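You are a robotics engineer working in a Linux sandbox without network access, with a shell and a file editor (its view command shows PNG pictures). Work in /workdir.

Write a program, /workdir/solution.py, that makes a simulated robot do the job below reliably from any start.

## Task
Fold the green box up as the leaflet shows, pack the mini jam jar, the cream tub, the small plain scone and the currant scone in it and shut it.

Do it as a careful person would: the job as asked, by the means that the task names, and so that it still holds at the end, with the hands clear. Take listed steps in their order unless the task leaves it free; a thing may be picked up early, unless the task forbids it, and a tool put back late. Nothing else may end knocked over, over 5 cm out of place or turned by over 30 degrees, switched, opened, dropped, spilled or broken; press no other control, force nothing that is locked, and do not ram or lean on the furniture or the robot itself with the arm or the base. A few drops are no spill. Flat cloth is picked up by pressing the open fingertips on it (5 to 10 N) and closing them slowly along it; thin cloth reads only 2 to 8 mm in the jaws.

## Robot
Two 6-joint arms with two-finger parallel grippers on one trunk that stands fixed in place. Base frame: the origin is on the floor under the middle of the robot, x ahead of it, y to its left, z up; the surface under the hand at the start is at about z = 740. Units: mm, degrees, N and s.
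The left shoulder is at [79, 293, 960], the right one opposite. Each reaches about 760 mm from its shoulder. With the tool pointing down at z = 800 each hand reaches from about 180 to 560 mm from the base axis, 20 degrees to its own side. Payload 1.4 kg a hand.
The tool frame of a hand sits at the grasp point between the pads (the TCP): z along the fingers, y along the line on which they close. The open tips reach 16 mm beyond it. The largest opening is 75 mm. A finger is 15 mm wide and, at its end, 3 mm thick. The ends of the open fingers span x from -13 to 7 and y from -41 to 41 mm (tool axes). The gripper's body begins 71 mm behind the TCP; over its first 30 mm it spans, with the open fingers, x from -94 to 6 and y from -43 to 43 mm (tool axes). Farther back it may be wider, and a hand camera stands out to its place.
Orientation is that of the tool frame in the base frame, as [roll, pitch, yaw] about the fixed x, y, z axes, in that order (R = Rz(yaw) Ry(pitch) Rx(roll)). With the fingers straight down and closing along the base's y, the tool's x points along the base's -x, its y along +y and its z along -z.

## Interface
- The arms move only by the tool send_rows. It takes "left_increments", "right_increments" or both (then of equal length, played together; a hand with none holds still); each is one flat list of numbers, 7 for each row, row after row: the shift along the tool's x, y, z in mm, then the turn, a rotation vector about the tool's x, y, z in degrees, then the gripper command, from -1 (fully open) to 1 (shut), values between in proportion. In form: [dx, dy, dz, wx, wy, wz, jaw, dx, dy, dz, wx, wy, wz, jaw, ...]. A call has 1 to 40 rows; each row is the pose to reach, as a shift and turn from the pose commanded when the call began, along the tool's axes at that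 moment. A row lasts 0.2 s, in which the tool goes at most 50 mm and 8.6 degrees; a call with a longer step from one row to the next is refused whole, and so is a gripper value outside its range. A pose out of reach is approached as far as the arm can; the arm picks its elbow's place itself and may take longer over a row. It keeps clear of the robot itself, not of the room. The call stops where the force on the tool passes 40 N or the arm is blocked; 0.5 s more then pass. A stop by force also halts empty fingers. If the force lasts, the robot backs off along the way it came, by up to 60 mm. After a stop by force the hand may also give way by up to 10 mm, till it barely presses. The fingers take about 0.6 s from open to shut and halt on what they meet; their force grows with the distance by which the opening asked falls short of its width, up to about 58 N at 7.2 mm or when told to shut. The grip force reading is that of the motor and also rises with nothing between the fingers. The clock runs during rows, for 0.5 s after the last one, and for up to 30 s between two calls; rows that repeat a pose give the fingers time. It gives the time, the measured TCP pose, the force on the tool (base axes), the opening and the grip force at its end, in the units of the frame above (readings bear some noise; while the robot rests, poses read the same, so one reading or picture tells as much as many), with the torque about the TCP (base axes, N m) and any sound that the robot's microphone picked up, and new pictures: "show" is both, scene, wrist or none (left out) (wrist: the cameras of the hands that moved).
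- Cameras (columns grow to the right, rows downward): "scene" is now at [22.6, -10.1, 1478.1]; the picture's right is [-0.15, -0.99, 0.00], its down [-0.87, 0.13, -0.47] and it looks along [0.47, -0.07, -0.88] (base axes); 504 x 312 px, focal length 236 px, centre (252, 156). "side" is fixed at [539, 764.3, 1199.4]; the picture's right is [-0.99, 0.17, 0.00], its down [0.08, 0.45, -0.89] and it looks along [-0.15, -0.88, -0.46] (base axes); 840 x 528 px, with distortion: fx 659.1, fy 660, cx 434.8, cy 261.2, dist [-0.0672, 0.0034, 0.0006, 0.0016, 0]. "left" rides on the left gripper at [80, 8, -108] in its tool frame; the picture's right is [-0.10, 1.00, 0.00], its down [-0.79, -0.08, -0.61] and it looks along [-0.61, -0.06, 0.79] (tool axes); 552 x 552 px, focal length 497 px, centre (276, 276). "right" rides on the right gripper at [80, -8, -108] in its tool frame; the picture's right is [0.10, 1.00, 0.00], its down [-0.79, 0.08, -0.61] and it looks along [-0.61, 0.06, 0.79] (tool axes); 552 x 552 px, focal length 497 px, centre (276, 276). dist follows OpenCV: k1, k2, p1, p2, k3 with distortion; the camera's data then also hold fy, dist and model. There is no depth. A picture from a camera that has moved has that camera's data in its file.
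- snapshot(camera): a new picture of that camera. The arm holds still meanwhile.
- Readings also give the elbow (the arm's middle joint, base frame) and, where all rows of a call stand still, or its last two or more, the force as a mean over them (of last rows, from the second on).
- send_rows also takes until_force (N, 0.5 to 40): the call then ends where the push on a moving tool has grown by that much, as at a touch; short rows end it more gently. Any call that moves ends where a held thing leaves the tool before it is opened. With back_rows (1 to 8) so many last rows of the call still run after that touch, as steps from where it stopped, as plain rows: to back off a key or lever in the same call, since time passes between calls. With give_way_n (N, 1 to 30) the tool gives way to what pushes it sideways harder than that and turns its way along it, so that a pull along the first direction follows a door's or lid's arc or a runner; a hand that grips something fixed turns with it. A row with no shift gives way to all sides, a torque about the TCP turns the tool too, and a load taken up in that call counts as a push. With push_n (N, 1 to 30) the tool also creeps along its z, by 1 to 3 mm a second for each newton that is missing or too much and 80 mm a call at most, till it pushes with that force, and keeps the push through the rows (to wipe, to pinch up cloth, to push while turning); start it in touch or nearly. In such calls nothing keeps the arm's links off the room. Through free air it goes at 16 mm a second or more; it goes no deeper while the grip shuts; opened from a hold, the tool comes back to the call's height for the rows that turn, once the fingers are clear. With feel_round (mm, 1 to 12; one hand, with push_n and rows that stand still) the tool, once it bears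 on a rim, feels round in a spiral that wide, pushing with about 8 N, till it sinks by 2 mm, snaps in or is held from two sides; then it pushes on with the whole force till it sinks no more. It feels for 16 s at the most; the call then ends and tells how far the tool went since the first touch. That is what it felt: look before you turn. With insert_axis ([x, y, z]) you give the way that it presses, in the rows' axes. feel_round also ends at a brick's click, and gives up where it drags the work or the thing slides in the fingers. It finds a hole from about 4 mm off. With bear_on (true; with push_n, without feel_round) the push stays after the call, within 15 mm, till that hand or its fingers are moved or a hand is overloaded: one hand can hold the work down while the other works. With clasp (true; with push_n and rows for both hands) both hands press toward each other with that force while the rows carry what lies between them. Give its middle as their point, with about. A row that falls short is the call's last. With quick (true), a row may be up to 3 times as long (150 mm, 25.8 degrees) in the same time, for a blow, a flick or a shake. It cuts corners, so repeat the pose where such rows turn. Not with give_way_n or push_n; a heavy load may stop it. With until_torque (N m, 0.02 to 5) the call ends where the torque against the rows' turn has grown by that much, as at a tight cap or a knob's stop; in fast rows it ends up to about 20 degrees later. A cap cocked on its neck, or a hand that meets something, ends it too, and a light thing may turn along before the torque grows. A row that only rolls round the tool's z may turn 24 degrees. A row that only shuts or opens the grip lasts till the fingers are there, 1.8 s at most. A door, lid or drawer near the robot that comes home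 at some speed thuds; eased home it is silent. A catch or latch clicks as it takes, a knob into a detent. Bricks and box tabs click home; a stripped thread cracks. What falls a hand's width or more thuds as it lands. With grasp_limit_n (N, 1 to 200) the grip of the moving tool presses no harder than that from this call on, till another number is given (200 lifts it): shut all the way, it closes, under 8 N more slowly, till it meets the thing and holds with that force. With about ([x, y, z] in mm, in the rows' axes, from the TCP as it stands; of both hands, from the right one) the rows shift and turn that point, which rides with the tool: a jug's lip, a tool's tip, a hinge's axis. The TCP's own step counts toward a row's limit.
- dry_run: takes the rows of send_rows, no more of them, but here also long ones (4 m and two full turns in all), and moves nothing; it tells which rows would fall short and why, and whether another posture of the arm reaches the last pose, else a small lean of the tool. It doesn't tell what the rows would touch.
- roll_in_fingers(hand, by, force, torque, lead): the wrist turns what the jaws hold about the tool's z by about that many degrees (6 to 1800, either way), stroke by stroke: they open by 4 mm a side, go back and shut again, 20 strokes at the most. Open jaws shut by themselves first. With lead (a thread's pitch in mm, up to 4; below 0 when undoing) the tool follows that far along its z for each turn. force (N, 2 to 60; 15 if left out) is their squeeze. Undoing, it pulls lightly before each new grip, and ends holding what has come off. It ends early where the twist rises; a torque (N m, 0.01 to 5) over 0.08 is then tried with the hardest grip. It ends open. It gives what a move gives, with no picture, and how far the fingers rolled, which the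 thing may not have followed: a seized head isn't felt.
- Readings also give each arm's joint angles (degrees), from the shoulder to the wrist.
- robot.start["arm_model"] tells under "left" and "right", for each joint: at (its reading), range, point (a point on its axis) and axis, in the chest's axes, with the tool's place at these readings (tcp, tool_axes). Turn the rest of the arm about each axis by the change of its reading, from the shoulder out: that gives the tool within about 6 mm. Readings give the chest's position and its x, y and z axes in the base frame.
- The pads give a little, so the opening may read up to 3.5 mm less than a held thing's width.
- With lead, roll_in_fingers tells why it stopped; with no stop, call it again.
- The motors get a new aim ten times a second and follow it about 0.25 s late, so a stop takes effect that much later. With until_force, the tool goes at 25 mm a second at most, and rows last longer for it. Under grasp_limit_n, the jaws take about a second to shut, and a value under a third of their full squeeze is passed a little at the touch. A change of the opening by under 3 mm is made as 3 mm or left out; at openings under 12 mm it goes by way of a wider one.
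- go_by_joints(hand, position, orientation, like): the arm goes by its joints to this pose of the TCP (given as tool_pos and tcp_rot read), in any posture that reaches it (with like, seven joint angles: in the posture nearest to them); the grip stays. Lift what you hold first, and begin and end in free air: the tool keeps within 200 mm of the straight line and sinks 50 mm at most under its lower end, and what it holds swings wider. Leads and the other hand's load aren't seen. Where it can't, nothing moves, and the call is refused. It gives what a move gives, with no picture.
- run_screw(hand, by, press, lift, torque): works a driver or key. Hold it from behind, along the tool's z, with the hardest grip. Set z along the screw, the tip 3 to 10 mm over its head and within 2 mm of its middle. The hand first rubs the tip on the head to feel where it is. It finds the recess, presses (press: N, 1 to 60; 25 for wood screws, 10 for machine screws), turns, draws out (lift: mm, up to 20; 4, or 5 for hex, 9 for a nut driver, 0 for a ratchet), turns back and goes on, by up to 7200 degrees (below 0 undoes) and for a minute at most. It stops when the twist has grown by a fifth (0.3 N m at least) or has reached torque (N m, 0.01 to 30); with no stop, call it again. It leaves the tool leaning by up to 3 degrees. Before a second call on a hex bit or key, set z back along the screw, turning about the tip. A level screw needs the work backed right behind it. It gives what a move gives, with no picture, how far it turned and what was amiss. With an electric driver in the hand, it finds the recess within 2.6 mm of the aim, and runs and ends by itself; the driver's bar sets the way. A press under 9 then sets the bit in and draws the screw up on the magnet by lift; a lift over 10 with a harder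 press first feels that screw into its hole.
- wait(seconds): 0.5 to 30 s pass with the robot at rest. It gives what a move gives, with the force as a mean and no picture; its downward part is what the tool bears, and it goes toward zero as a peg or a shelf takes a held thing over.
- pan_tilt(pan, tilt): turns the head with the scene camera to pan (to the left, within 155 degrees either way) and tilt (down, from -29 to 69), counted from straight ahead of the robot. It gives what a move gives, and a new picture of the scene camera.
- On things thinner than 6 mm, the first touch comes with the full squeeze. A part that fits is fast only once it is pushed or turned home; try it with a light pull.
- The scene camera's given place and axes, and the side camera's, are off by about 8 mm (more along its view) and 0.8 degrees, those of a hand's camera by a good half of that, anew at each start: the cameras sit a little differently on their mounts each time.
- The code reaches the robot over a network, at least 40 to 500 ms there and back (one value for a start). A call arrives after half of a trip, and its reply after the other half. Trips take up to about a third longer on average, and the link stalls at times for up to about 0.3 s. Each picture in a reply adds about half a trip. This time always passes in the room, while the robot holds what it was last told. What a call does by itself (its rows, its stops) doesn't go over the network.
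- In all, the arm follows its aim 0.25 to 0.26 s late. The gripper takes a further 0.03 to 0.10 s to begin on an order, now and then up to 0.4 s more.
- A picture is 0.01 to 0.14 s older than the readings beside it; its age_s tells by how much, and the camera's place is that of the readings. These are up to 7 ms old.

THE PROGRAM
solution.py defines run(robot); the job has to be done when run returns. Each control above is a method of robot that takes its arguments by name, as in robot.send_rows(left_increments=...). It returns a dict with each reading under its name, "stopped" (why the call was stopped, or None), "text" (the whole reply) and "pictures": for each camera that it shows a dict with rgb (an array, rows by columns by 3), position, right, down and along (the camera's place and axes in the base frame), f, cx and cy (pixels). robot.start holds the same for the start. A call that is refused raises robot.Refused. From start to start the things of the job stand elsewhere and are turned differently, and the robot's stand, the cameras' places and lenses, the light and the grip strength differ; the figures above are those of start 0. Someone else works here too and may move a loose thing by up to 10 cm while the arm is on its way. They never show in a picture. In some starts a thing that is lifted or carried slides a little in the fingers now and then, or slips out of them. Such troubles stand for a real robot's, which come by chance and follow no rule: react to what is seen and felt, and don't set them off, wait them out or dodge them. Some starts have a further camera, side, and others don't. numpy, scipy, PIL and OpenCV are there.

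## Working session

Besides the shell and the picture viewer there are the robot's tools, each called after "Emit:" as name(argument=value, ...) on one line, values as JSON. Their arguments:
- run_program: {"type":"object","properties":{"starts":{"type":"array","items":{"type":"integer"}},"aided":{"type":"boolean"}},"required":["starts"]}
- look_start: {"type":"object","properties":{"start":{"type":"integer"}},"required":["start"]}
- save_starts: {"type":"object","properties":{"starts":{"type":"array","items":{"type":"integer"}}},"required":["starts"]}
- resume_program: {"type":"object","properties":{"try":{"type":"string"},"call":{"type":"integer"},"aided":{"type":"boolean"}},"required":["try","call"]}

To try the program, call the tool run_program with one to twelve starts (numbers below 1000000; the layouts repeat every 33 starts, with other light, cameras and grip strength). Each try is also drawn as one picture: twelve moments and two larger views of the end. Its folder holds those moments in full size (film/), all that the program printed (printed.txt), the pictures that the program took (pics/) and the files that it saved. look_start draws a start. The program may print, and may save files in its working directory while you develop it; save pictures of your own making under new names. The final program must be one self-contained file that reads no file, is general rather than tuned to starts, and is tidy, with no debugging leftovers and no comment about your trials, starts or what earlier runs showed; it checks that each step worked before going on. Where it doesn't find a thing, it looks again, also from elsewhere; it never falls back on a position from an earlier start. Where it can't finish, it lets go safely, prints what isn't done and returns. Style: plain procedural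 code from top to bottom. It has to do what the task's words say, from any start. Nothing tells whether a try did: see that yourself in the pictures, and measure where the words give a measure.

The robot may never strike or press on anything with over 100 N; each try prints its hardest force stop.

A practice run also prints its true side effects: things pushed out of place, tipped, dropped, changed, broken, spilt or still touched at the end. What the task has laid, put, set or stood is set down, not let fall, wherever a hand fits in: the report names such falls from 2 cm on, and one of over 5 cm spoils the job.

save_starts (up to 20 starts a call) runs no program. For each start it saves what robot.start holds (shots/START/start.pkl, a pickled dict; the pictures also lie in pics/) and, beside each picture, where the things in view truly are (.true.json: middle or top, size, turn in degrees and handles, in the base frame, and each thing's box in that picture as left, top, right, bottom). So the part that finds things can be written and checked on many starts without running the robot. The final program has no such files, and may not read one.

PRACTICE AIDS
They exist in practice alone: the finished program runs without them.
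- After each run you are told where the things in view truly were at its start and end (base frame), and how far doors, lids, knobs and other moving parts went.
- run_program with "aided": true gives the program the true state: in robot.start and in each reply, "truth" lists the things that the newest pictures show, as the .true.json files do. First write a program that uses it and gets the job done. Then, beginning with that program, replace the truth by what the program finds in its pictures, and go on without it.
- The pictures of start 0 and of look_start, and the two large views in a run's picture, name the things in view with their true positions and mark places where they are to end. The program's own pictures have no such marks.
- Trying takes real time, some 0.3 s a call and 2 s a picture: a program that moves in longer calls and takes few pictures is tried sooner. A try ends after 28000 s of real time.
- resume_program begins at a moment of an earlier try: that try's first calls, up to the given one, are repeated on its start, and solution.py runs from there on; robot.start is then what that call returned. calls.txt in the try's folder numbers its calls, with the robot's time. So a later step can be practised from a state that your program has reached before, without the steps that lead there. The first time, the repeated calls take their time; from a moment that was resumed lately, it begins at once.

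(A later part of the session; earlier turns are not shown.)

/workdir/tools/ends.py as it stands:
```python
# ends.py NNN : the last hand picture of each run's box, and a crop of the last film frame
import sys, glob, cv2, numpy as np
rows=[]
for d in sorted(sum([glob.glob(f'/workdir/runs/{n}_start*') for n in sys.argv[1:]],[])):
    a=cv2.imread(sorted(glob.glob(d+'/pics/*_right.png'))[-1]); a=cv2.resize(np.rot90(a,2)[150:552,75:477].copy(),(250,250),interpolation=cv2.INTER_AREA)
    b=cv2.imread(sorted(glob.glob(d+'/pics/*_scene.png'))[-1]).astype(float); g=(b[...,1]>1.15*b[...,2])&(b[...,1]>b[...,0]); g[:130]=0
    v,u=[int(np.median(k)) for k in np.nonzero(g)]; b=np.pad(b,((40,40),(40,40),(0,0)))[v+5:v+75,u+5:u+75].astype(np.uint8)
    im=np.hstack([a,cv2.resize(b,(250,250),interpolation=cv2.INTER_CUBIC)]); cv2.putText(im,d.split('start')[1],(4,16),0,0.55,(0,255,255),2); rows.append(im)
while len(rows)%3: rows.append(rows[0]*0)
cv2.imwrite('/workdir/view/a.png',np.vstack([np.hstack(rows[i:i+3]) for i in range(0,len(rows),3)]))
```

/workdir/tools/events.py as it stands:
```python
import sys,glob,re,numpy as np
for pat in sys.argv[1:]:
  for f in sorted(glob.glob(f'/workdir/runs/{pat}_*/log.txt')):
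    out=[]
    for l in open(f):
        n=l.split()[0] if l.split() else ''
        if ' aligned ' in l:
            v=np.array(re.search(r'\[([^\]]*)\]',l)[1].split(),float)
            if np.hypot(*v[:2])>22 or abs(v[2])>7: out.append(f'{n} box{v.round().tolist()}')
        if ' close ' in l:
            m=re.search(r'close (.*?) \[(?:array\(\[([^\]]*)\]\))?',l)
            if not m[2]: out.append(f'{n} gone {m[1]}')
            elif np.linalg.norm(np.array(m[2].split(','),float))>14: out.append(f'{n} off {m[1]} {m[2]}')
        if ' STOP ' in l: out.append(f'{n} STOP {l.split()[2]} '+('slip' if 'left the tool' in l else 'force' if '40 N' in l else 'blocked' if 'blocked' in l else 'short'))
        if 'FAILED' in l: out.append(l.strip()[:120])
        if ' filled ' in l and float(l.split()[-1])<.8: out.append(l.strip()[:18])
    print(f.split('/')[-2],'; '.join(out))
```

Emit:
run_program(starts=[3018,673,999,2227,2228,2229,2232,2240], aided=true)

```text
start 3018: the program ran to its end; ended at 1015 s after 497 calls; force stops 0; side effects: none; picture: runs/138_start3018/film.png
truly, at the start (base frame, mm): green box middle [419.0, -14.0, 741.0], turned -95.0 degrees; mini jam jar middle [561.0, -213.0, 761.0], turned 58.0 degrees; green box inside top [423.0, -14.0, 743.0], turned -95.0 degrees; cream tub middle [494.0, -301.0, 757.0], turned 26.0 degrees; small plain scone middle [524.0, 263.0, 758.0], turned -17.0 degrees; currant scone middle [493.0, 391.0, 758.0], turned 132.0 degrees; green box left front ear middle [337.0, 122.0, 741.0], turned to -0.0 degrees (shut 90.0, open 0.0); green box left inner wall middle [437.0, 194.0, 741.0], turned to 0.0 degrees (shut 90.0, open 0.0); green box left wall top middle [434.0, 159.0, 741.0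], turned to 0.0 degrees (shut 90.0, open 0.0); green box left outer wall middle [431.0, 122.0, 741.0], turned to 0.0 degrees (shut 90.0, open 0.0); green box left back ear middle [523.0, 105.0, 741.0], turned to 0.0 degrees (shut 90.0, open 0.0); green box front wall middle [325.0, -5.0, 741.0], turned to 0.0 degrees (shut 90.0, open 0.0); green box back wall middle [513.0, -22.0, 741.0], turned to -0.0 degrees (shut 90.0, open 0.0); striped candy cane middle [399.0, 484.0, 786.0], turned -90.0 degrees; green box left lid wing middle [617.0, 86.0, 741.0], turned to 0.0 degrees (shut 90.0, open 0.0); gingerbread chimney middle [499.0, 487.0, 784.0], turned -90.0 degrees
truly, at the end (base frame, mm): green box middle [391.0, 3.0, 741.0], turned -91.0 degrees; mini jam jar middle [368.0, -43.0, 764.0], turned 43.0 degrees; green box inside top [395.0, 3.0, 743.0], turned -91.0 degrees; cream tub middle [411.0, 49.0, 760.0], turned 26.0 degrees; small plain scone middle [365.0, 20.0, 761.0], turned -12.0 degrees; currant scone middle [407.0, -14.0, 761.0], turned 121.0 degrees; striped candy cane middle [399.0, 484.0, 786.0], turned -90.0 degrees; pointed fir biscuit middle [449.0, 522.0, 791.0], turned -90.0 degrees; gingerbread fence middle [399.0, 568.0, 770.0], turned -90.0 degrees; gingerbread chimney middle [499.0, 487.0, 784.0], turned -90.0 degrees; flat-topped fir biscuit middle [449.0, 618.0, 785.0], turned -90.0 degrees; red door biscuit middle [399.0, 651.0, 777.0], turned -90.0 degrees; gingerbread side wall middle [499.0, 601.0, 784.0], turned -90.0 degrees; slotted biscuit stand middle [499.0, 570.0, 751.0], turned -90.0 degrees; gingerbread roof panel middle [549.0, 570.0, 798.0], turned -90.0 degrees; green box left wall top middle [392.0, 103.0, 808.0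], turned to 82.5 degrees (shut 90.0, open 0.0)
truly, parts that move: green box left front ear turns from 90 (shut) to 0 (open) degrees: -0 at the start, -74.4 to 172 on the way, 89.5 at the end; green box left inner wall turns from 90 (shut) to 0 (open) degrees: 0 at the start, 0 to 109.8 on the way, 96.8 at the end; green box left wall top turns from 90 (shut) to 0 (open) degrees: 0 at the start, 0 to 98.3 on the way, 82.5 at the end; green box left outer wall turns from 90 (shut) to 0 (open) degrees: 0 at the start, 0 to 90.4 on the way, 89.6 at the end; green box left back ear turns from 90 (shut) to 0 (open) degrees: 0 at the start, 0 to 169.2 on the way, 89.6 at the end; green box front wall turns from 90 (shut) to 0 (open) degrees: 0 at the start, 0 to 160.2 on the way, 89.2 at the end; green box back wall turns from 90 (shut) to 0 (open) degrees: -0 at the start, -0 to 91.1 on the way, 91.1 at the end; green box left lid wing turns from 90 (shut) to 0 (open) degrees: 0 at the start, 0 to 172 on the way, 90.7 at the end

start 673: the program ran to its end; ended at 1078 s after 508 calls; force stops 0; side effects: none; picture: runs/138_start673/film.png
truly, at the start (base frame, mm): green box middle [320.0, -7.0, 741.0], turned -108.0 degrees; mini jam jar middle [527.0, -205.0, 761.0], turned 76.0 degrees; green box inside top [324.0, -8.0, 743.0], turned -108.0 degrees; cream tub middle [434.0, -286.0, 757.0], turned 33.0 degrees; small plain scone middle [387.0, 321.0, 758.0], turned 10.0 degrees; currant scone middle [572.0, 281.0, 758.0], turned 140.0 degrees; green box right outer wall middle [279.0, -137.0, 741.0], turned to 0.0 degrees (shut 90.0, open 0.0); green box right wall top middle [268.0, -171.0, 741.0], turned to 0.0 degrees (shut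 90.0, open 0.0); green box right back ear middle [371.0, -156.0, 741.0], turned to 0.0 degrees (shut 90.0, open 0.0); green box right inner wall middle [257.0, -206.0, 741.0], turned to 0.0 degrees (shut 90.0, open 0.0); green box left front ear middle [270.0, 143.0, 741.0], turned to -0.0 degrees (shut 90.0, open 0.0); green box left outer wall middle [361.0, 123.0, 741.0], turned to 0.0 degrees (shut 90.0, open 0.0); green box left wall top middle [372.0, 158.0, 741.0], turned to 0.0 degrees (shut 90.0, open 0.0); green box right front ear middle [193.0, -100.0, 741.0], turned to -0.0 degrees (shut 90.0, open 0.0); green box back wall middle [411.0, -35.0, 741.0], turned to -0.0 degrees (shut 90.0, open 0.0); green box left inner wall middle [383.0, 192.0, 741.0], turned to 0.0 degrees (shut 90.0, open 0.0)
truly, at the end (base frame, mm): green box middle [386.0, 8.0, 741.0], turned -88.0 degrees; mini jam jar middle [410.0, -9.0, 764.0], turned 67.0 degrees; green box inside top [390.0, 8.0, 743.0], turned -88.0 degrees; cream tub middle [363.0, -39.0, 760.0], turned 31.0 degrees; small plain scone middle [358.0, 25.0, 761.0], turned 12.0 degrees; currant scone middle [403.0, 53.0, 761.0], turned 149.0 degrees; striped candy cane middle [299.0, 434.0, 786.0], turned -90.0 degrees; pointed fir biscuit middle [349.0, 472.0, 791.0], turned -90.0 degrees; gingerbread chimney middle [399.0, 437.0, 784.0], turned -90.0 degrees; gingerbread fence middle [299.0, 518.0, 770.0], turned -90.0 degrees; flat-topped fir biscuit middle [349.0, 568.0, 785.0], turned -90.0 degrees; gingerbread side wall middle [399.0, 551.0, 784.0], turned -90.0 degrees; gingerbread roof panel middle [449.0, 520.0, 798.0], turned -90.0 degrees; red door biscuit middle [299.0, 601.0, 777.0], turned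 -90.0 degrees; slotted biscuit stand middle [399.0, 520.0, 751.0], turned -90.0 degrees; doorway gable middle [499.0, 520.0, 815.0], turned -90.0 degrees
truly, parts that move: green box right outer wall turns from 90 (shut) to 0 (open) degrees: 0 at the start, 0 to 90.4 on the way, 89.6 at the end; green box right wall top turns from 90 (shut) to 0 (open) degrees: 0 at the start, 0 to 98.7 on the way, 82.4 at the end; green box right back ear turns from 90 (shut) to 0 (open) degrees: 0 at the start, 0 to 172 on the way, 89.6 at the end; green box right inner wall turns from 90 (shut) to 0 (open) degrees: 0 at the start, 0 to 107.9 on the way, 96.9 at the end; green box left front ear turns from 90 (shut) to 0 (open) degrees: -0 at the start, -56.8 to 172 on the way, 89.6 at the end; green box left outer wall turns from 90 (shut) to 0 (open) degrees: 0 at the start, -0.1 to 90.4 on the way, 89.6 at the end; green box left wall top turns from 90 (shut) to 0 (open) degrees: 0 at the start, 0 to 98.6 on the way, 83.3 at the end; green box right front ear turns from 90 (shut) to 0 (open) degrees: -0 at the start, -56.8 to 172 on the way, 89.5 at the end

start 999: the program ran to its end; ended at 979 s after 493 calls; force stops 0; side effects: none; picture: runs/138_start999/film.png
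truly, at the start (base frame, mm): green box middle [369.0, 68.0, 741.0], turned -87.0 degrees; mini jam jar middle [497.0, -440.0, 761.0], turned 75.0 degrees; green box inside top [373.0, 68.0, 743.0], turned -87.0 degrees; cream tub middle [461.0, -287.0, 757.0], turned 24.0 degrees; small plain scone middle [526.0, 155.0, 761.0], turned 69.0 degrees; currant scone middle [483.0, 289.0, 758.0], turned -28.0 degrees; green box front wall middle [274.0, 64.0, 742.0], turned to 0.0 degrees (shut 90.0, open 0.0); green box left front ear middle [270.0, 191.0, 741.0], turned to -0.0 degrees (shut 90.0, open 0.0); green box left outer wall middle [362.0, 204.0, 741.0], turned to 0.0 degrees (shut 90.0, open 0.0); green box right front ear middle [281.0, -64.0, 742.0], turned to -0.0 degrees (shut 90.0, open 0.0); green box left wall top middle [361.0, 241.0, 741.0], turned to 0.0 degrees (shut 90.0, open 0.0); green box left inner wall middle [359.0, 276.0, 742.0], turned to 0.0 degrees (shut 90.0, open 0.0); green box right outer wall middle [375.0, -68.0, 741.0], turned to -0.0 degrees (shut 90.0, open 0.0); green box back wall middle [463.0, 72.0, 741.0], turned to -0.0 degrees (shut 90.0, open 0.0); green box left back ear middle [456.0, 200.0, 741.0], turned to 0.0 degrees (shut 90.0, open 0.0); green box right wall top middle [377.0, -105.0, 741.0], turned to -0.0 degrees (shut 90.0, open 0.0)
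truly, at the end (base frame, mm): green box middle [396.0, -50.0, 741.0], turned -91.0 degrees; mini jam jar middle [417.0, -74.0, 764.0], turned 91.0 degrees; green box inside top [400.0, -50.0, 743.0], turned -91.0 degrees; cream tub middle [419.0, -12.0, 760.0], turned 23.0 degrees; small plain scone middle [371.0, -91.0, 761.0], turned 82.0 degrees; currant scone middle [373.0, -32.0, 761.0], turned -74.0 degrees; striped candy cane middle [299.0, 384.0, 786.0], turned -90.0 degrees; pointed fir biscuit middle [349.0, 422.0, 791.0], turned -90.0 degrees; gingerbread fence middle [299.0, 468.0, 770.0], turned -90.0 degrees; gingerbread chimney middle [399.0, 387.0, 784.0], turned -90.0 degrees; flat-topped fir biscuit middle [349.0, 518.0, 785.0], turned -90.0 degrees; gingerbread side wall middle [399.0, 501.0, 784.0], turned -90.0 degrees; red door biscuit middle [299.0, 551.0, 777.0], turned -90.0 degrees; gingerbread roof panel middle [449.0, 470.0, 798.0], turned -90.0 degrees; slotted biscuit stand middle [399.0, 470.0, 751.0], turned -90.0 degrees; doorway gable middle [499.0, 470.0, 815.0], turned -90.0 degrees
truly, parts that move: green box front wall turns from 90 (shut) to 0 (open) degrees: 0 at the start, 0 to 160.6 on the way, 89.2 at the end; green box left front ear turns from 90 (shut) to 0 (open) degrees: -0 at the start, -75.3 to 172 on the way, 89.5 at the end; green box left outer wall turns from 90 (shut) to 0 (open) degrees: 0 at the start, 0 to 90.4 on the way, 89.6 at the end; green box right front ear turns from 90 (shut) to 0 (open) degrees: -0 at the start, -75.3 to 172 on the way, 89.6 at the end; green box left wall top turns from 90 (shut) to 0 (open) degrees: 0 at the start, -1.1 to 98.3 on the way, 82.7 at the end; green box left inner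 wall turns from 90 (shut) to 0 (open) degrees: 0 at the start, -1 to 110.3 on the way, 96.7 at the end; green box right outer wall turns from 90 (shut) to 0 (open) degrees: -0 at the start, -0 to 90.4 on the way, 89.6 at the end; green box back wall turns from 90 (shut) to 0 (open) degrees: -0 at the start, -0 to 91.1 on the way, 91.1 at the end

start 2227: the program ran to its end; ended at 1156 s after 507 calls; force stops 1, the hardest at 40 N; side effects: none; picture: runs/138_start2227/film.png
truly, at the start (base frame, mm): green box middle [431.0, -56.0, 741.0], turned -89.0 degrees; mini jam jar middle [523.0, -423.0, 761.0], turned -116.0 degrees; green box inside top [435.0, -56.0, 743.0], turned -89.0 degrees; cream tub middle [597.0, -367.0, 757.0], turned 8.0 degrees; small plain scone middle [640.0, 125.0, 758.0], turned -145.0 degrees; currant scone middle [596.0, 238.0, 758.0], turned -25.0 degrees; striped candy cane middle [399.0, 334.0, 786.0], turned -90.0 degrees; gingerbread fence middle [399.0, 418.0, 770.0], turned -90.0 degrees; green box right front ear middle [341.0, -185.0, 741.0], turned to -0.0 degrees (shut 90.0, open 0.0); green box right wall top middle [436.0, -228.0, 741.0], turned to 0.0 degrees (shut 90.0, open 0.0); red door biscuit middle [399.0, 501.0, 777.0], turned -90.0 degrees; green box right outer wall middle [435.0, -192.0, 741.0], turned to 0.0 degrees (shut 90.0, open 0.0); green box right inner wall middle [436.0, -264.0, 741.0], turned to 0.0 degrees (shut 90.0, open 0.0); flat-topped fir biscuit middle [449.0, 468.0, 785.0], turned -90.0 degrees; pointed fir biscuit middle [449.0, 372.0, 791.0], turned -90.0 degrees; green box right back ear middle [528.0, -181.0, 741.0], turned to 0.0 degrees (shut 90.0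, open 0.0)
truly, at the end (base frame, mm): green box middle [395.0, -81.0, 741.0], turned -90.0 degrees; mini jam jar middle [417.0, -101.0, 764.0], turned -102.0 degrees; green box inside top [399.0, -81.0, 743.0], turned -90.0 degrees; cream tub middle [370.0, -126.0, 760.0], turned 10.0 degrees; small plain scone middle [419.0, -37.0, 761.0], turned -127.0 degrees; currant scone middle [371.0, -63.0, 761.0], turned -18.0 degrees; striped candy cane middle [399.0, 334.0, 786.0], turned -90.0 degrees; gingerbread fence middle [399.0, 418.0, 770.0], turned -90.0 degrees; red door biscuit middle [399.0, 501.0, 777.0], turned -90.0 degrees; pointed fir biscuit middle [449.0, 372.0, 791.0], turned -90.0 degrees; flat-topped fir biscuit middle [449.0, 468.0, 785.0], turned -90.0 degrees; gingerbread side wall middle [499.0, 451.0, 784.0], turned -90.0 degrees; gingerbread chimney middle [499.0, 337.0, 784.0], turned -90.0 degrees; green box right wall top middle [395.0, -181.0, 808.0], turned to 82.3 degrees (shut 90.0, open 0.0); slotted biscuit stand middle [499.0, 420.0, 751.0], turned -90.0 degrees; gingerbread roof panel middle [549.0, 420.0, 798.0], turned -90.0 degrees
truly, parts that move: green box right front ear turns from 90 (shut) to 0 (open) degrees: -0 at the start, -72.4 to 172 on the way, 89.5 at the end; green box right wall top turns from 90 (shut) to 0 (open) degrees: 0 at the start, 0 to 98.8 on the way, 82.3 at the end; green box right outer wall turns from 90 (shut) to 0 (open) degrees: 0 at the start, 0 to 90.4 on the way, 89.6 at the end; green box right inner wall turns from 90 (shut) to 0 (open) degrees: 0 at the start, -0.1 to 107.9 on the way, 97 at the end; green box right back ear turns from 90 (shut) to 0 (open) degrees: 0 at the start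, 0 to 172 on the way, 89.6 at the end; green box front wall turns from 90 (shut) to 0 (open) degrees: 0 at the start, 0 to 159.9 on the way, 89.2 at the end; green box back wall turns from 90 (shut) to 0 (open) degrees: -0 at the start, -0 to 91.1 on the way, 91.1 at the end; green box left front ear turns from 90 (shut) to 0 (open) degrees: -0 at the start, -72.4 to 172 on the way, 89.6 at the end

start 2228: the program ran to its end; ended at 1152 s after 559 calls; force stops 0; side effects: none; picture: runs/138_start2228/film.png
truly, at the start (base frame, mm): green box middle [363.0, 78.0, 741.0], turned -107.0 degrees; mini jam jar middle [515.0, -260.0, 761.0], turned 152.0 degrees; green box inside top [367.0, 77.0, 743.0], turned -107.0 degrees; cream tub middle [320.0, -291.0, 757.0], turned 165.0 degrees; small plain scone middle [488.0, 379.0, 758.0], turned -37.0 degrees; currant scone middle [559.0, 293.0, 758.0], turned 16.0 degrees; striped candy cane middle [299.0, 484.0, 786.0], turned -90.0 degrees; pointed fir biscuit middle [349.0, 522.0, 791.0], turned -90.0 degrees; gingerbread fence middle [299.0, 568.0, 770.0], turned -90.0 degrees; flat-topped fir biscuit middle [349.0, 618.0, 785.0], turned -90.0 degrees; gingerbread side wall middle [399.0, 601.0, 784.0], turned -90.0 degrees; red door biscuit middle [299.0, 651.0, 777.0], turned -90.0 degrees; gingerbread chimney middle [399.0, 487.0, 784.0], turned -90.0 degrees; gingerbread roof panel middle [449.0, 570.0, 798.0], turned -90.0 degrees; green box right wall top middle [312.0, -87.0, 741.0], turned to 0.0 degrees (shut 90.0, open 0.0); green box right front ear middle [237.0, -16.0, 741.0], turned to -0.0 degrees (shut 90.0, open 0.0)
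truly, at the end (base frame, mm): green box middle [389.0, 0.0, 741.0], turned -90.0 degrees; mini jam jar middle [408.0, -20.0, 764.0], turned 147.0 degrees; green box inside top [393.0, 0.0, 743.0], turned -90.0 degrees; cream tub middle [412.0, 41.0, 760.0], turned 145.0 degrees; small plain scone middle [363.0, -42.0, 761.0], turned -117.0 degrees; currant scone middle [360.0, 18.0, 761.0], turned 15.0 degrees; striped candy cane middle [299.0, 484.0, 786.0], turned -90.0 degrees; pointed fir biscuit middle [349.0, 522.0, 791.0], turned -90.0 degrees; gingerbread chimney middle [399.0, 487.0, 784.0], turned -90.0 degrees; gingerbread fence middle [299.0, 568.0, 770.0], turned -90.0 degrees; gingerbread roof panel middle [449.0, 570.0, 798.0], turned -90.0 degrees; flat-topped fir biscuit middle [349.0, 618.0, 785.0], turned -90.0 degrees; gingerbread side wall middle [399.0, 601.0, 784.0], turned -90.0 degrees; slotted biscuit stand middle [399.0, 570.0, 751.0], turned -90.0 degrees; red door biscuit middle [299.0, 651.0, 777.0], turned -90.0 degrees; doorway gable middle [499.0, 570.0, 815.0], turned -90.0 degrees
truly, parts that move: green box right wall top turns from 90 (shut) to 0 (open) degrees: 0 at the start, 0 to 98.5 on the way, 82.5 at the end; green box right front ear turns from 90 (shut) to 0 (open) degrees: -0 at the start, -72.1 to 172 on the way, 89.5 at the end; green box right outer wall turns from 90 (shut) to 0 (open) degrees: 0 at the start, 0 to 90.4 on the way, 89.6 at the end; green box right inner wall turns from 90 (shut) to 0 (open) degrees: 0 at the start, 0 to 107.7 on the way, 96.8 at the end; green box right back ear turns from 90 (shut) to 0 (open) degrees: 0 at the start, 0 to 170.8 on the way, 89.6 at the end; green box front wall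 turns from 90 (shut) to 0 (open) degrees: 0 at the start, 0 to 159.5 on the way, 89.2 at the end; green box back wall turns from 90 (shut) to 0 (open) degrees: -0 at the start, -0 to 91.1 on the way, 91.1 at the end; green box left front ear turns from 90 (shut) to 0 (open) degrees: -0 at the start, -72.1 to 172 on the way, 89.5 at the end

start 2229: the program ran to its end; ended at 1080 s after 561 calls; force stops 0; side effects: none; picture: runs/138_start2229/film.png
truly, at the start (base frame, mm): green box middle [407.0, 86.0, 741.0], turned -67.0 degrees; mini jam jar middle [585.0, -174.0, 761.0], turned -96.0 degrees; green box inside top [411.0, 87.0, 743.0], turned -67.0 degrees; cream tub middle [542.0, -253.0, 757.0], turned -158.0 degrees; small plain scone middle [693.0, 331.0, 758.0], turned 124.0 degrees; currant scone middle [427.0, 429.0, 758.0], turned 156.0 degrees; green box left wall top middle [340.0, 245.0, 741.0], turned to 0.0 degrees (shut 90.0, open 0.0); green box left outer wall middle [354.0, 211.0, 741.0], turned to 0.0 degrees (shut 90.0, open 0.0); green box right front ear middle [371.0, -68.0, 741.0], turned to -0.0 degrees (shut 90.0, open 0.0); green box left inner wall middle [326.0, 278.0, 741.0], turned to 0.0 degrees (shut 90.0, open 0.0); green box left back ear middle [444.0, 239.0, 741.0], turned to 0.0 degrees (shut 90.0, open 0.0); green box left front ear middle [272.0, 167.0, 741.0], turned to -0.0 degrees (shut 90.0, open 0.0); green box front wall middle [321.0, 49.0, 741.0], turned to 0.0 degrees (shut 90.0, open 0.0); green box right outer wall middle [461.0, -40.0, 741.0], turned to 0.0 degrees (shut 90.0, open 0.0); green box right wall top middle [475.0, -74.0, 741.0], turned to 0.0 degrees (shut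 90.0, open 0.0); green box right inner wall middle [489.0, -107.0, 741.0], turned to 0.0 degrees (shut 90.0, open 0.0)
truly, at the end (base frame, mm): green box middle [394.0, 0.0, 741.0], turned -92.0 degrees; mini jam jar middle [367.0, -47.0, 764.0], turned -114.0 degrees; green box inside top [398.0, 0.0, 743.0], turned -92.0 degrees; cream tub middle [370.0, 15.0, 760.0], turned -166.0 degrees; small plain scone middle [417.0, 44.0, 761.0], turned 122.0 degrees; currant scone middle [414.0, -17.0, 761.0], turned 140.0 degrees; striped candy cane middle [399.0, 534.0, 786.0], turned -90.0 degrees; pointed fir biscuit middle [449.0, 572.0, 791.0], turned -90.0 degrees; gingerbread chimney middle [499.0, 537.0, 784.0], turned -90.0 degrees; gingerbread fence middle [399.0, 618.0, 770.0], turned -90.0 degrees; flat-topped fir biscuit middle [449.0, 668.0, 785.0], turned -90.0 degrees; red door biscuit middle [399.0, 701.0, 777.0], turned -90.0 degrees; gingerbread side wall middle [499.0, 651.0, 784.0], turned -90.0 degrees; green box left wall top middle [397.0, 100.0, 808.0], turned to 81.3 degrees (shut 90.0, open 0.0); green box right wall top middle [390.0, -100.0, 808.0], turned to 81.9 degrees (shut 90.0, open 0.0); gingerbread roof panel middle [549.0, 620.0, 798.0], turned -90.0 degrees
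truly, parts that move: green box left wall top turns from 90 (shut) to 0 (open) degrees: 0 at the start, -0.2 to 98.3 on the way, 81.3 at the end; green box left outer wall turns from 90 (shut) to 0 (open) degrees: 0 at the start, 0 to 90.4 on the way, 89.6 at the end; green box right front ear turns from 90 (shut) to 0 (open) degrees: -0 at the start, -57.1 to 172 on the way, 89.5 at the end; green box left inner wall turns from 90 (shut) to 0 (open) degrees: 0 at the start, -0.1 to 110.3 on the way, 98 at the end; green box left back ear turns from 90 (shut) to 0 (open) degrees: 0 at the start, -0.1 to 168.6 on the way, 89.6 at the end; green box left front ear turns from 90 (shut) to 0 (open) degrees: -0 at the start, -57.1 to 172 on the way, 89.5 at the end; green box front wall turns from 90 (shut) to 0 (open) degrees: 0 at the start, 0 to 155.3 on the way, 89.2 at the end; green box right outer wall turns from 90 (shut) to 0 (open) degrees: 0 at the start, 0 to 90.4 on the way, 89.6 at the end

start 2232: the program ran to its end; ended at 1366 s after 641 calls; force stops 0; side effects: none; picture: runs/138_start2232/film.png
truly, at the start (base frame, mm): green box middle [354.0, -98.0, 741.0], turned -66.0 degrees; mini jam jar middle [296.0, -387.0, 761.0], turned 178.0 degrees; green box inside top [358.0, -96.0, 743.0], turned -66.0 degrees; cream tub middle [484.0, -531.0, 757.0], turned -179.0 degrees; small plain scone middle [545.0, 112.0, 758.0], turned -65.0 degrees; currant scone middle [364.0, 230.0, 758.0], turned 9.0 degrees; green box left outer wall middle [298.0, 27.0, 741.0], turned to 0.0 degrees (shut 90.0, open 0.0); green box left wall top middle [284.0, 60.0, 741.0], turned to 0.0 degrees (shut 90.0, open 0.0); green box left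 inner wall middle [269.0, 93.0, 741.0], turned to 0.0 degrees (shut 90.0, open 0.0); green box left front ear middle [217.0, -19.0, 741.0], turned to -0.0 degrees (shut 90.0, open 0.0); green box left back ear middle [387.0, 57.0, 741.0], turned to 0.0 degrees (shut 90.0, open 0.0); green box right front ear middle [321.0, -252.0, 741.0], turned to -0.0 degrees (shut 90.0, open 0.0); green box front wall middle [268.0, -136.0, 741.0], turned to 0.0 degrees (shut 90.0, open 0.0); green box right outer wall middle [410.0, -222.0, 741.0], turned to 0.0 degrees (shut 90.0, open 0.0); green box right wall top middle [425.0, -256.0, 741.0], turned to 0.0 degrees (shut 90.0, open 0.0); green box back wall middle [441.0, -59.0, 741.0], turned to -0.0 degrees (shut 90.0, open 0.0)
truly, at the end (base frame, mm): green box middle [390.0, -72.0, 741.0], turned -90.0 degrees; mini jam jar middle [367.0, -121.0, 764.0], turned -121.0 degrees; green box inside top [394.0, -73.0, 743.0], turned -90.0 degrees; cream tub middle [416.0, -94.0, 760.0], turned 164.0 degrees; small plain scone middle [409.0, -29.0, 761.0], turned -42.0 degrees; currant scone middle [365.0, -54.0, 761.0], turned 40.0 degrees; striped candy cane middle [299.0, 334.0, 786.0], turned -90.0 degrees; gingerbread fence middle [299.0, 418.0, 770.0], turned -90.0 degrees; pointed fir biscuit middle [349.0, 372.0, 791.0], turned -90.0 degrees; flat-topped fir biscuit middle [349.0, 468.0, 785.0], turned -90.0 degrees; red door biscuit middle [299.0, 501.0, 777.0], turned -90.0 degrees; gingerbread side wall middle [399.0, 451.0, 784.0], turned -90.0 degrees; gingerbread chimney middle [399.0, 337.0, 784.0], turned -90.0 degrees; gingerbread roof panel middle [449.0, 420.0, 798.0], turned -90.0 degrees; slotted biscuit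 stand middle [399.0, 420.0, 751.0], turned -90.0 degrees; doorway gable middle [499.0, 420.0, 815.0], turned -90.0 degrees
truly, parts that move: green box left outer wall turns from 90 (shut) to 0 (open) degrees: 0 at the start, 0 to 90.4 on the way, 89.6 at the end; green box left wall top turns from 90 (shut) to 0 (open) degrees: 0 at the start, -1.1 to 98.4 on the way, 82.5 at the end; green box left inner wall turns from 90 (shut) to 0 (open) degrees: 0 at the start, -0.9 to 110.6 on the way, 96.8 at the end; green box left front ear turns from 90 (shut) to 0 (open) degrees: -0 at the start, -76.9 to 172 on the way, 89.6 at the end; green box left back ear turns from 90 (shut) to 0 (open) degrees: 0 at the start, -1.2 to 169.6 on the way, 89.6 at the end; green box right front ear turns from 90 (shut) to 0 (open) degrees: -0 at the start, -76.9 to 172 on the way, 89.5 at the end; green box front wall turns from 90 (shut) to 0 (open) degrees: 0 at the start, 0 to 160.9 on the way, 89.2 at the end; green box right outer wall turns from 90 (shut) to 0 (open) degrees: 0 at the start, -0.1 to 90.4 on the way, 89.6 at the end

start 2240: the program ran to its end; ended at 1345 s after 667 calls; force stops 0; side effects: none; picture: runs/138_start2240/film.png
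truly, at the start (base frame, mm): green box middle [471.0, 192.0, 742.0], turned -47.0 degrees; mini jam jar middle [352.0, -271.0, 761.0], turned -131.0 degrees; green box inside top [474.0, 195.0, 744.0], turned -47.0 degrees; cream tub middle [219.0, 62.0, 757.0], turned 8.0 degrees; small plain scone middle [273.0, 431.0, 758.0], turned -168.0 degrees; currant scone middle [447.0, 449.0, 758.0], turned 175.0 degrees; green box left inner wall middle [329.0, 345.0, 742.0], turned to 0.1 degrees (shut 90.0, open 0.0); green box left front ear middle [316.0, 222.0, 742.0], turned to -0.0 degrees (shut 90.0, open 0.0); green box left wall top middle [353.0, 319.0, 742.0], turned to 0.1 degrees (shut 90.0, open 0.0); green box left outer wall middle [378.0, 292.0, 742.0], turned to 0.2 degrees (shut 90.0, open 0.0); green box left back ear middle [453.0, 349.0, 742.0], turned to 0.2 degrees (shut 90.0, open 0.0); striped candy cane middle [299.0, 534.0, 786.0], turned -90.0 degrees; green box front wall middle [402.0, 128.0, 743.0], turned to 0.0 degrees (shut 90.0, open 0.0); green box right front ear middle [490.0, 35.0, 744.0], turned to 1.2 degrees (shut 90.0, open 0.0); gingerbread chimney middle [399.0, 537.0, 784.0], turned -90.0 degrees; pointed fir biscuit middle [349.0, 572.0, 791.0], turned -90.0 degrees
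truly, at the end (base frame, mm): green box middle [409.0, 219.0, 741.0], turned -87.0 degrees; mini jam jar middle [386.0, 237.0, 764.0], turned 162.0 degrees; green box inside top [413.0, 219.0, 743.0], turned -87.0 degrees; cream tub middle [435.0, 197.0, 760.0], turned -144.0 degrees; small plain scone middle [426.0, 265.0, 761.0], turned 140.0 degrees; currant scone middle [387.0, 176.0, 761.0], turned 47.0 degrees; striped candy cane middle [299.0, 534.0, 786.0], turned -90.0 degrees; green box left wall top middle [404.0, 319.0, 807.0], turned to 93.4 degrees (shut 90.0, open 0.0); green box left front ear middle [370.0, 317.0, 773.0], turned to 89.5 degrees (shut 90.0, open 0.0); gingerbread chimney middle [399.0, 537.0, 784.0], turned -90.0 degrees; pointed fir biscuit middle [349.0, 572.0, 791.0], turned -90.0 degrees; green box left lid wing middle [406.0, 311.0, 781.0], turned to 89.9 degrees (shut 90.0, open 0.0); green box left outer wall middle [404.0, 322.0, 775.0], turned to 89.6 degrees (shut 90.0, open 0.0); green box left inner wall middle [405.0, 315.0, 775.0], turned to 86.0 degrees (shut 90.0, open 0.0); green box left back ear middle [438.0, 320.0, 773.0], turned to 89.6 degrees (shut 90.0, open 0.0); gingerbread fence middle [299.0, 618.0, 770.0], turned -90.0 degrees
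truly, parts that move: green box left inner wall turns from 90 (shut) to 0 (open) degrees: 0.1 at the start, 0 to 110.4 on the way, 86 at the end; green box left front ear turns from 90 (shut) to 0 (open) degrees: -0 at the start, -70.5 to 172 on the way, 89.5 at the end; green box left wall top turns from 90 (shut) to 0 (open) degrees: 0.1 at the start, 0.1 to 99 on the way, 93.4 at the end; green box left outer wall turns from 90 (shut) to 0 (open) degrees: 0.2 at the start, -0.1 to 90.4 on the way, 89.6 at the end; green box left back ear turns from 90 (shut) to 0 (open) degrees: 0.2 at the start, 0.2 to 172 on the way, 89.6 at the end; green box front wall turns from 90 (shut) to 0 (open) degrees: 0 at the start, 0 to 159.1 on the way, 89.4 at the end; green box right front ear turns from 90 (shut) to 0 (open) degrees: 1.2 at the start, -70.5 to 172 on the way, 89.5 at the end; green box back wall turns from 90 (shut) to 0 (open) degrees: 0.1 at the start, -0.1 to 92.2 on the way, 90.8 at the end
```

```bash
cd /workdir && rm -rf src_138 && cp -r src src_138; for d in runs/138_start*; do echo "$d: $(cat $d/printed.txt | tr '\n' '|' | cut -c1-200)"; done; python3 tools/events.py 138 | cut -c1-260 | head -50; rm -f view/a.png; python3 tools/ends.py 138
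```

```text
runs/138_start2227: 
runs/138_start2228: 
runs/138_start2229: 
runs/138_start2232: 
runs/138_start2240: 
runs/138_start3018: 
runs/138_start673: 
runs/138_start999: 
138_start2227 #184 STOP fold_front_wall/sweep force
138_start2228 
138_start2229 #421 STOP pack_next/bring slip
138_start2232 #105 STOP grip/set_jaws slip; #545 STOP grip/set_jaws slip
138_start2240 #134 STOP bring_blank/drag blocked; #135 STOP bring_blank/drag blocked; #498 box[-26.0, 14.0, 1.0]; #498 box[-84.0, 24.0, -12.0]; #498 filled 0.0; #513 STOP grip/set_jaws slip; #574 box[8.0, 15.0, 8.0]
138_start3018 #355 STOP grip/set_jaws slip; #399 STOP grip/set_jaws slip
138_start673 #358 STOP grip/set_jaws slip
138_start999 #78 off second scone -16. ,  14.7
```

View /workdir/view/a.png

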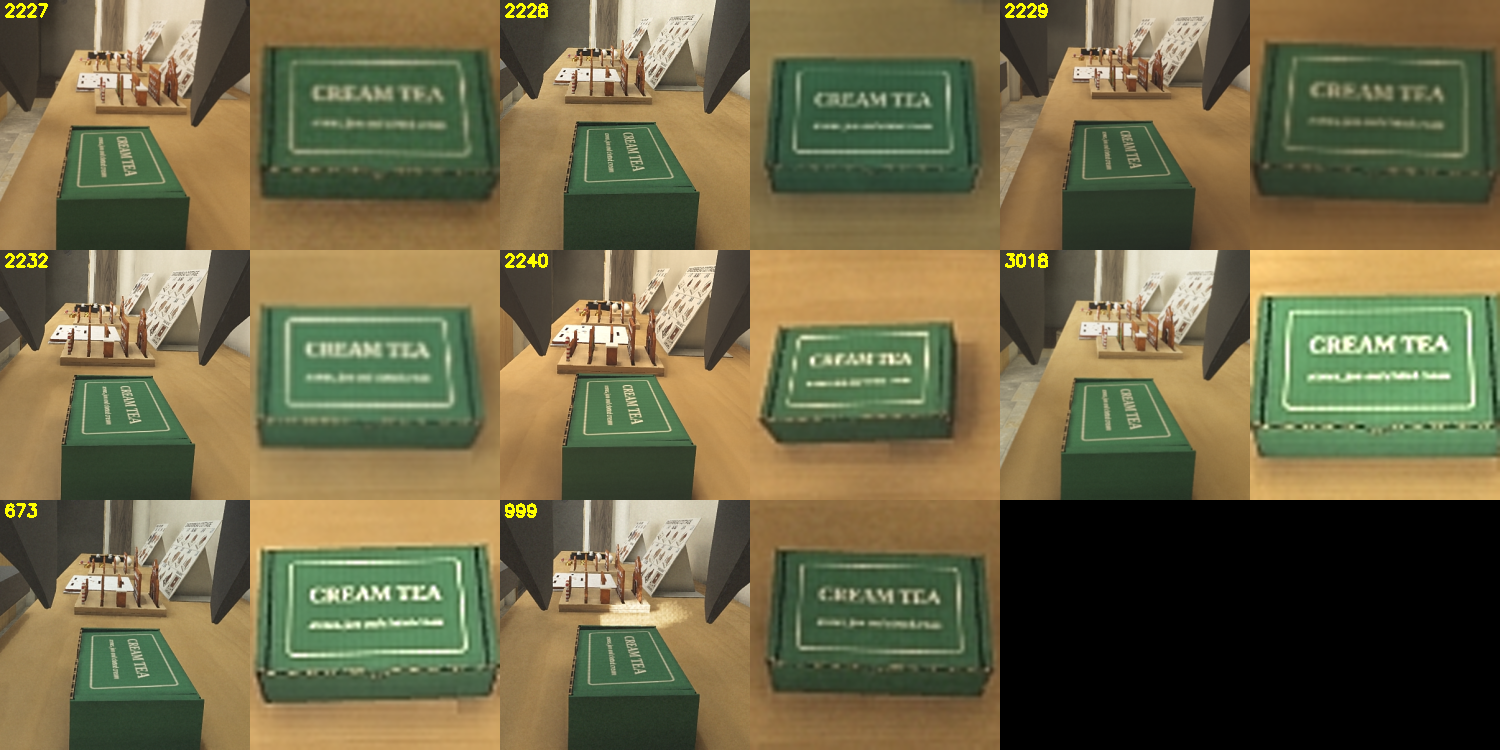

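```bash
cd /workdir && grep -n "^#4[6-9][0-9] \|^#50[0-9] " runs/138_start2240/log.txt | grep -v "EXTRA" | cut -c1-210 | head -70
```

```text
221:#460 grasp tub 3.9 right -47 44
222:#462 close tub [array([-4. , -1.2])] [array([426.4, 310.9])]
223:#464 there tub 0.76 0.76
224:#466 closed tub 9.6 r tip [587.1 -69.8   9.1] err [-0.9 -4.  -2.9] F [-0.4  0.   0.6] gap 51.4 
225:#467 carry 66 0 366 3.0
226:#469 aligned [4.5 0.  0. ] []
227:#469 CMP  [-157.4  382.7   -0.3] d[ 1.6  6.7 -0.3] Fr=88 Ba=90 lOu=89? lTo=90? lIn=90? lFrEa=90? lBaEa=90? rOu=88/90 rTo=90/84 rIn=90/96 rFrEa=90 rBaEa=90
228:#472 put tub 9.8 r tip [21.1 27.  14.3] err [ 3.1 -2.2 -2.7] F [ 6.3 -3.8  1.8] gap 51.4 
229:#477 aligned [-3.   0.  -2.5] []
230:#477 CMP  [-157.9  382.8   -0.6] d[ 1.1  6.8 -0.6] Fr=88? Ba=90? lOu=89 lTo=90/81 lIn=90/98 lFrEa=90 lBaEa=90? rOu=88? rTo=90? rIn=90? rFrEa=90? rBaEa=90?
231:#477 filled 1.0
232:#477 SAVED packed2
233:#478 spotted {} []
234:#480 spotted {'jar': array([272., 356.]), 'second scone': array([370., 415.])} []
235:#481 grasp jar 1.6 right 5 24
236:#483 close jar [array([-1.3, -0. ])] [array([270.8, 355.6])]
237:#485 there jar 0.92 0.92
238:#487 closed jar 15.7 r tip [426.8 -25.3   8.8] err [-2.1 -2.9 -3.2] F [-0.3 -0.4  1.9] gap 42.1 
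239:#488 carry 40 0 204 1.0
240:#490 aligned [-2.2  3.  -0.8] []
241:#490 CMP  [-157.7  383.    -0.5] d[ 1.3  7.  -0.5] Fr=88 Ba=90 lOu=89? lTo=90? lIn=90? lFrEa=90? lBaEa=90? rOu=88/90 rTo=90/84 rIn=90/96 rFrEa=90 rBaEa=90
242:#493 put jar 16.2 r tip [ 49.  -21.9  71.2] err [ 5.  -0.6 51.3] F [ 1.8 -1.7 17.3] gap 40.6 
243:#498 aligned [-26.2  13.5   1. ] []
244:#498 aligned [-84.  24. -12.] []
245:#498 CMP  [-236.   402.2  -11.5] d[ 1.   8.2 -0.5] Fr=88 Ba=90? lOu=89 lTo=90/81 lIn=90/98 lFrEa=90 lBaEa=90? rOu=88? rTo=90? rIn=90? rFrEa=90? rBaEa=90?
246:#498 filled 0.0
247:#499 spotted {} []
248:#501 spotted {'second scone': array([370., 414.])} ['jar']
249:#503 spotted {} ['jar']
250:#506 spotted {'jar': array([-101.,  361.])} []
251:#507 grasp second scone 1.9 right -11 24
252:#509 close second scone [array([-1.7, -0.3])] [array([368.6, 414.1])]
```

```bash
cd /workdir && sed -n 1,118p src/h_shut.py
```

```text
# ---------------------------------------------------------------- packing

# The places in the box, back row first, and the leans with which a hand gets down to each row.
BACK_LEANS, FRONT_LEANS = (44, 47), (19, 24, 28)
SLOTS_IN_BOX = (((-42, 24), BACK_LEANS), ((18, 24), BACK_LEANS), ((44, -22), FRONT_LEANS), ((-16, -22), FRONT_LEANS))


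def pack_next(slot, leans):
    """Put the handiest of the things that are still out at a place in the box. Returns its name."""
    waiting = [name for name in THINGS if name not in S.packed]
    find_things(waiting)
    costs = {name: [best_grasp(name, S.things[name], HANDS, row)[0] for row in (leans, FRONT_LEANS)]
             for name in waiting}
    name = min(waiting, key=lambda n: 2 * costs[n][0] - min(costs[n][1], 15))
    held = pick(name, HANDS, leans) if costs[name][0] < 20 else None
    if held is None:
        park(name, 1000 * (np.linalg.norm(TABLE - S.x[BOX][:2], axis=2) < 250))
        return None
    hand, lean = held
    side = np.sign(to_box(tip(hand))[0])
    beside, edge, over, p = (grasp_pose(place, 0, lean, z=z) for place, z in (
        ((side * 225, -25), 66), ((side * 160, -25), 98), ((slot[0], min(slot[1], -5)), 98),
        (slot, TIPS_UP + CARD)))
    over[4] = p[4] = -8 * np.round(slot[0] / 45)
    p[2] += KINDS[THINGS[name]][0] * sin(abs(p[4]))
    if carry(hand, name, on_box(beside)):
        study([take("scene")])
    beside, edge, over, p = map(on_box, (beside, edge, over, p))
    bring(hand, edge, over)
    if set_down(hand, name, changed(p, z=58), p):
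        move(hand, changed(over, gap=here(hand)[6]), changed(beside, z=140), step=25)
    return name


def filled(slot):
    """Whether the head camera sees something other than green card at a place in the box."""
    rest()
    shot = glance()
    points = [on_box(pose(slot[0] + x, slot[1] + y, 33))[:3] for x in range(-12, 13, 4) for y in range(-8, 13, 4)]
    log("filled", np.mean(sample(shot.green, project(shot, np.array(points))) < 0.11))  #DEV
    return np.mean(sample(shot.green, project(shot, np.array(points))) < 0.11) > 0.5


def pack():
    rest()
    glance()
    for slot, leans in SLOTS_IN_BOX:
        for _ in range(6):
            name = pack_next(slot, leans)
            if filled(slot) and name:
                break
        else:
            raise Failed("the things could not be put in the box")
        S.things[name] = on_box(pose(*slot, 0))[:2]
        S.packed.append(name)
        save(f"packed{len(S.packed)}")  #DEV


# ---------------------------------------------------------------- wings, tuck flap and lid

def tuck_grip(hand, lid, tuck, gap=0, force=0):
    """The jaws on the tuck flap, pushing toward the lid's crease."""
    s, angles = SIDE[hand], {"lid": lid, "tuck": tuck}
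    p = astride(angles, "tuck", (s * 55, TUCK_Y + 32), 90 - s * 60, -s, gap)
    way = on_panel(angles, "lid", (s * 55, LID_Y))[0] - p[:3]
    return changed(p, push=way / np.linalg.norm(way) * force)


def hold_tuck(hand):
    for _ in range(3):
        p = tuck_grip(hand, crease("lid"), crease("tuck"), 50)
        away = -tool_pose(p)[1][:, 2]
        travel(hand, changed(p, 75 * away), 150)
        move(hand, p, step=25)
        set_jaws(hand, 0)
        state(hand, "tuck")  #DEV
        if grips_card(hand):
            move(hand, tuck_grip(hand, -1, 0, 0, 5), step=10)
            expect_crease("lid", -1, 1.5)
            expect_crease("tuck", 0, 2)
            return
        leave_tuck(hand)
        glance(("lid", -20, 30))
    raise Failed("the lid could not be gripped")


def leave_tuck(hand, gap=40):
    p = changed(here(hand), gap=gap)
    move(hand, changed(here(hand)), p, p, changed(p, -75 * tool_pose(p)[1][:, 2]), step=20)


def fold_wing(hand):
    """Get behind a wing and press it flat on the lid, so that it stays turned in."""
    s, name = SIDE[hand], hand + " wing"

    def at(angle, force=0):
        heading, tilt = (np.interp(angle, (0, 90, 172), v) for v in ((7, -20, -68), (54, 54, 48)))
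        return touch({name: angle}, name, (s * (WING_X + 43), LID_Y + 62), -5, s * 85,
                     (s * tilt * cos(heading), tilt * sin(heading)), force)

    for _ in range(3):
        start = min(crease(name), 60) - 14
        travel(hand, changed(at(start), box_shift(s * 55, -30, 10)), 140)
        move(hand, changed(at(start), box_shift(s * 35, 0, 0)), at(start), step=25)
        move(hand, *[at(a, np.interp(a - start, (0, 35, 70, 190), (0, 1, 1.8, 2.6)))
                     for a in np.arange(start + 20, 165, 20)], at(172, 2.6), at(172, 2.6), step=14)
        peek("flat", "scene+" + hand)  #DEV
        move(hand, at(150, 1), at(120), at(85), changed(at(85), box_shift(s * 50, -30, 20)), step=20)
        expect_crease(name, 97, 2)
        inspect(hand, (name, 0, 110))
        if crease(name) > 88:
            return
    raise Failed(f"the {name} does not stay in")


def fold_wings():
    """One hand holds the lid up by its tuck flap while the other folds a wing. Last, bend the flap."""
    hold_tuck("right")
```

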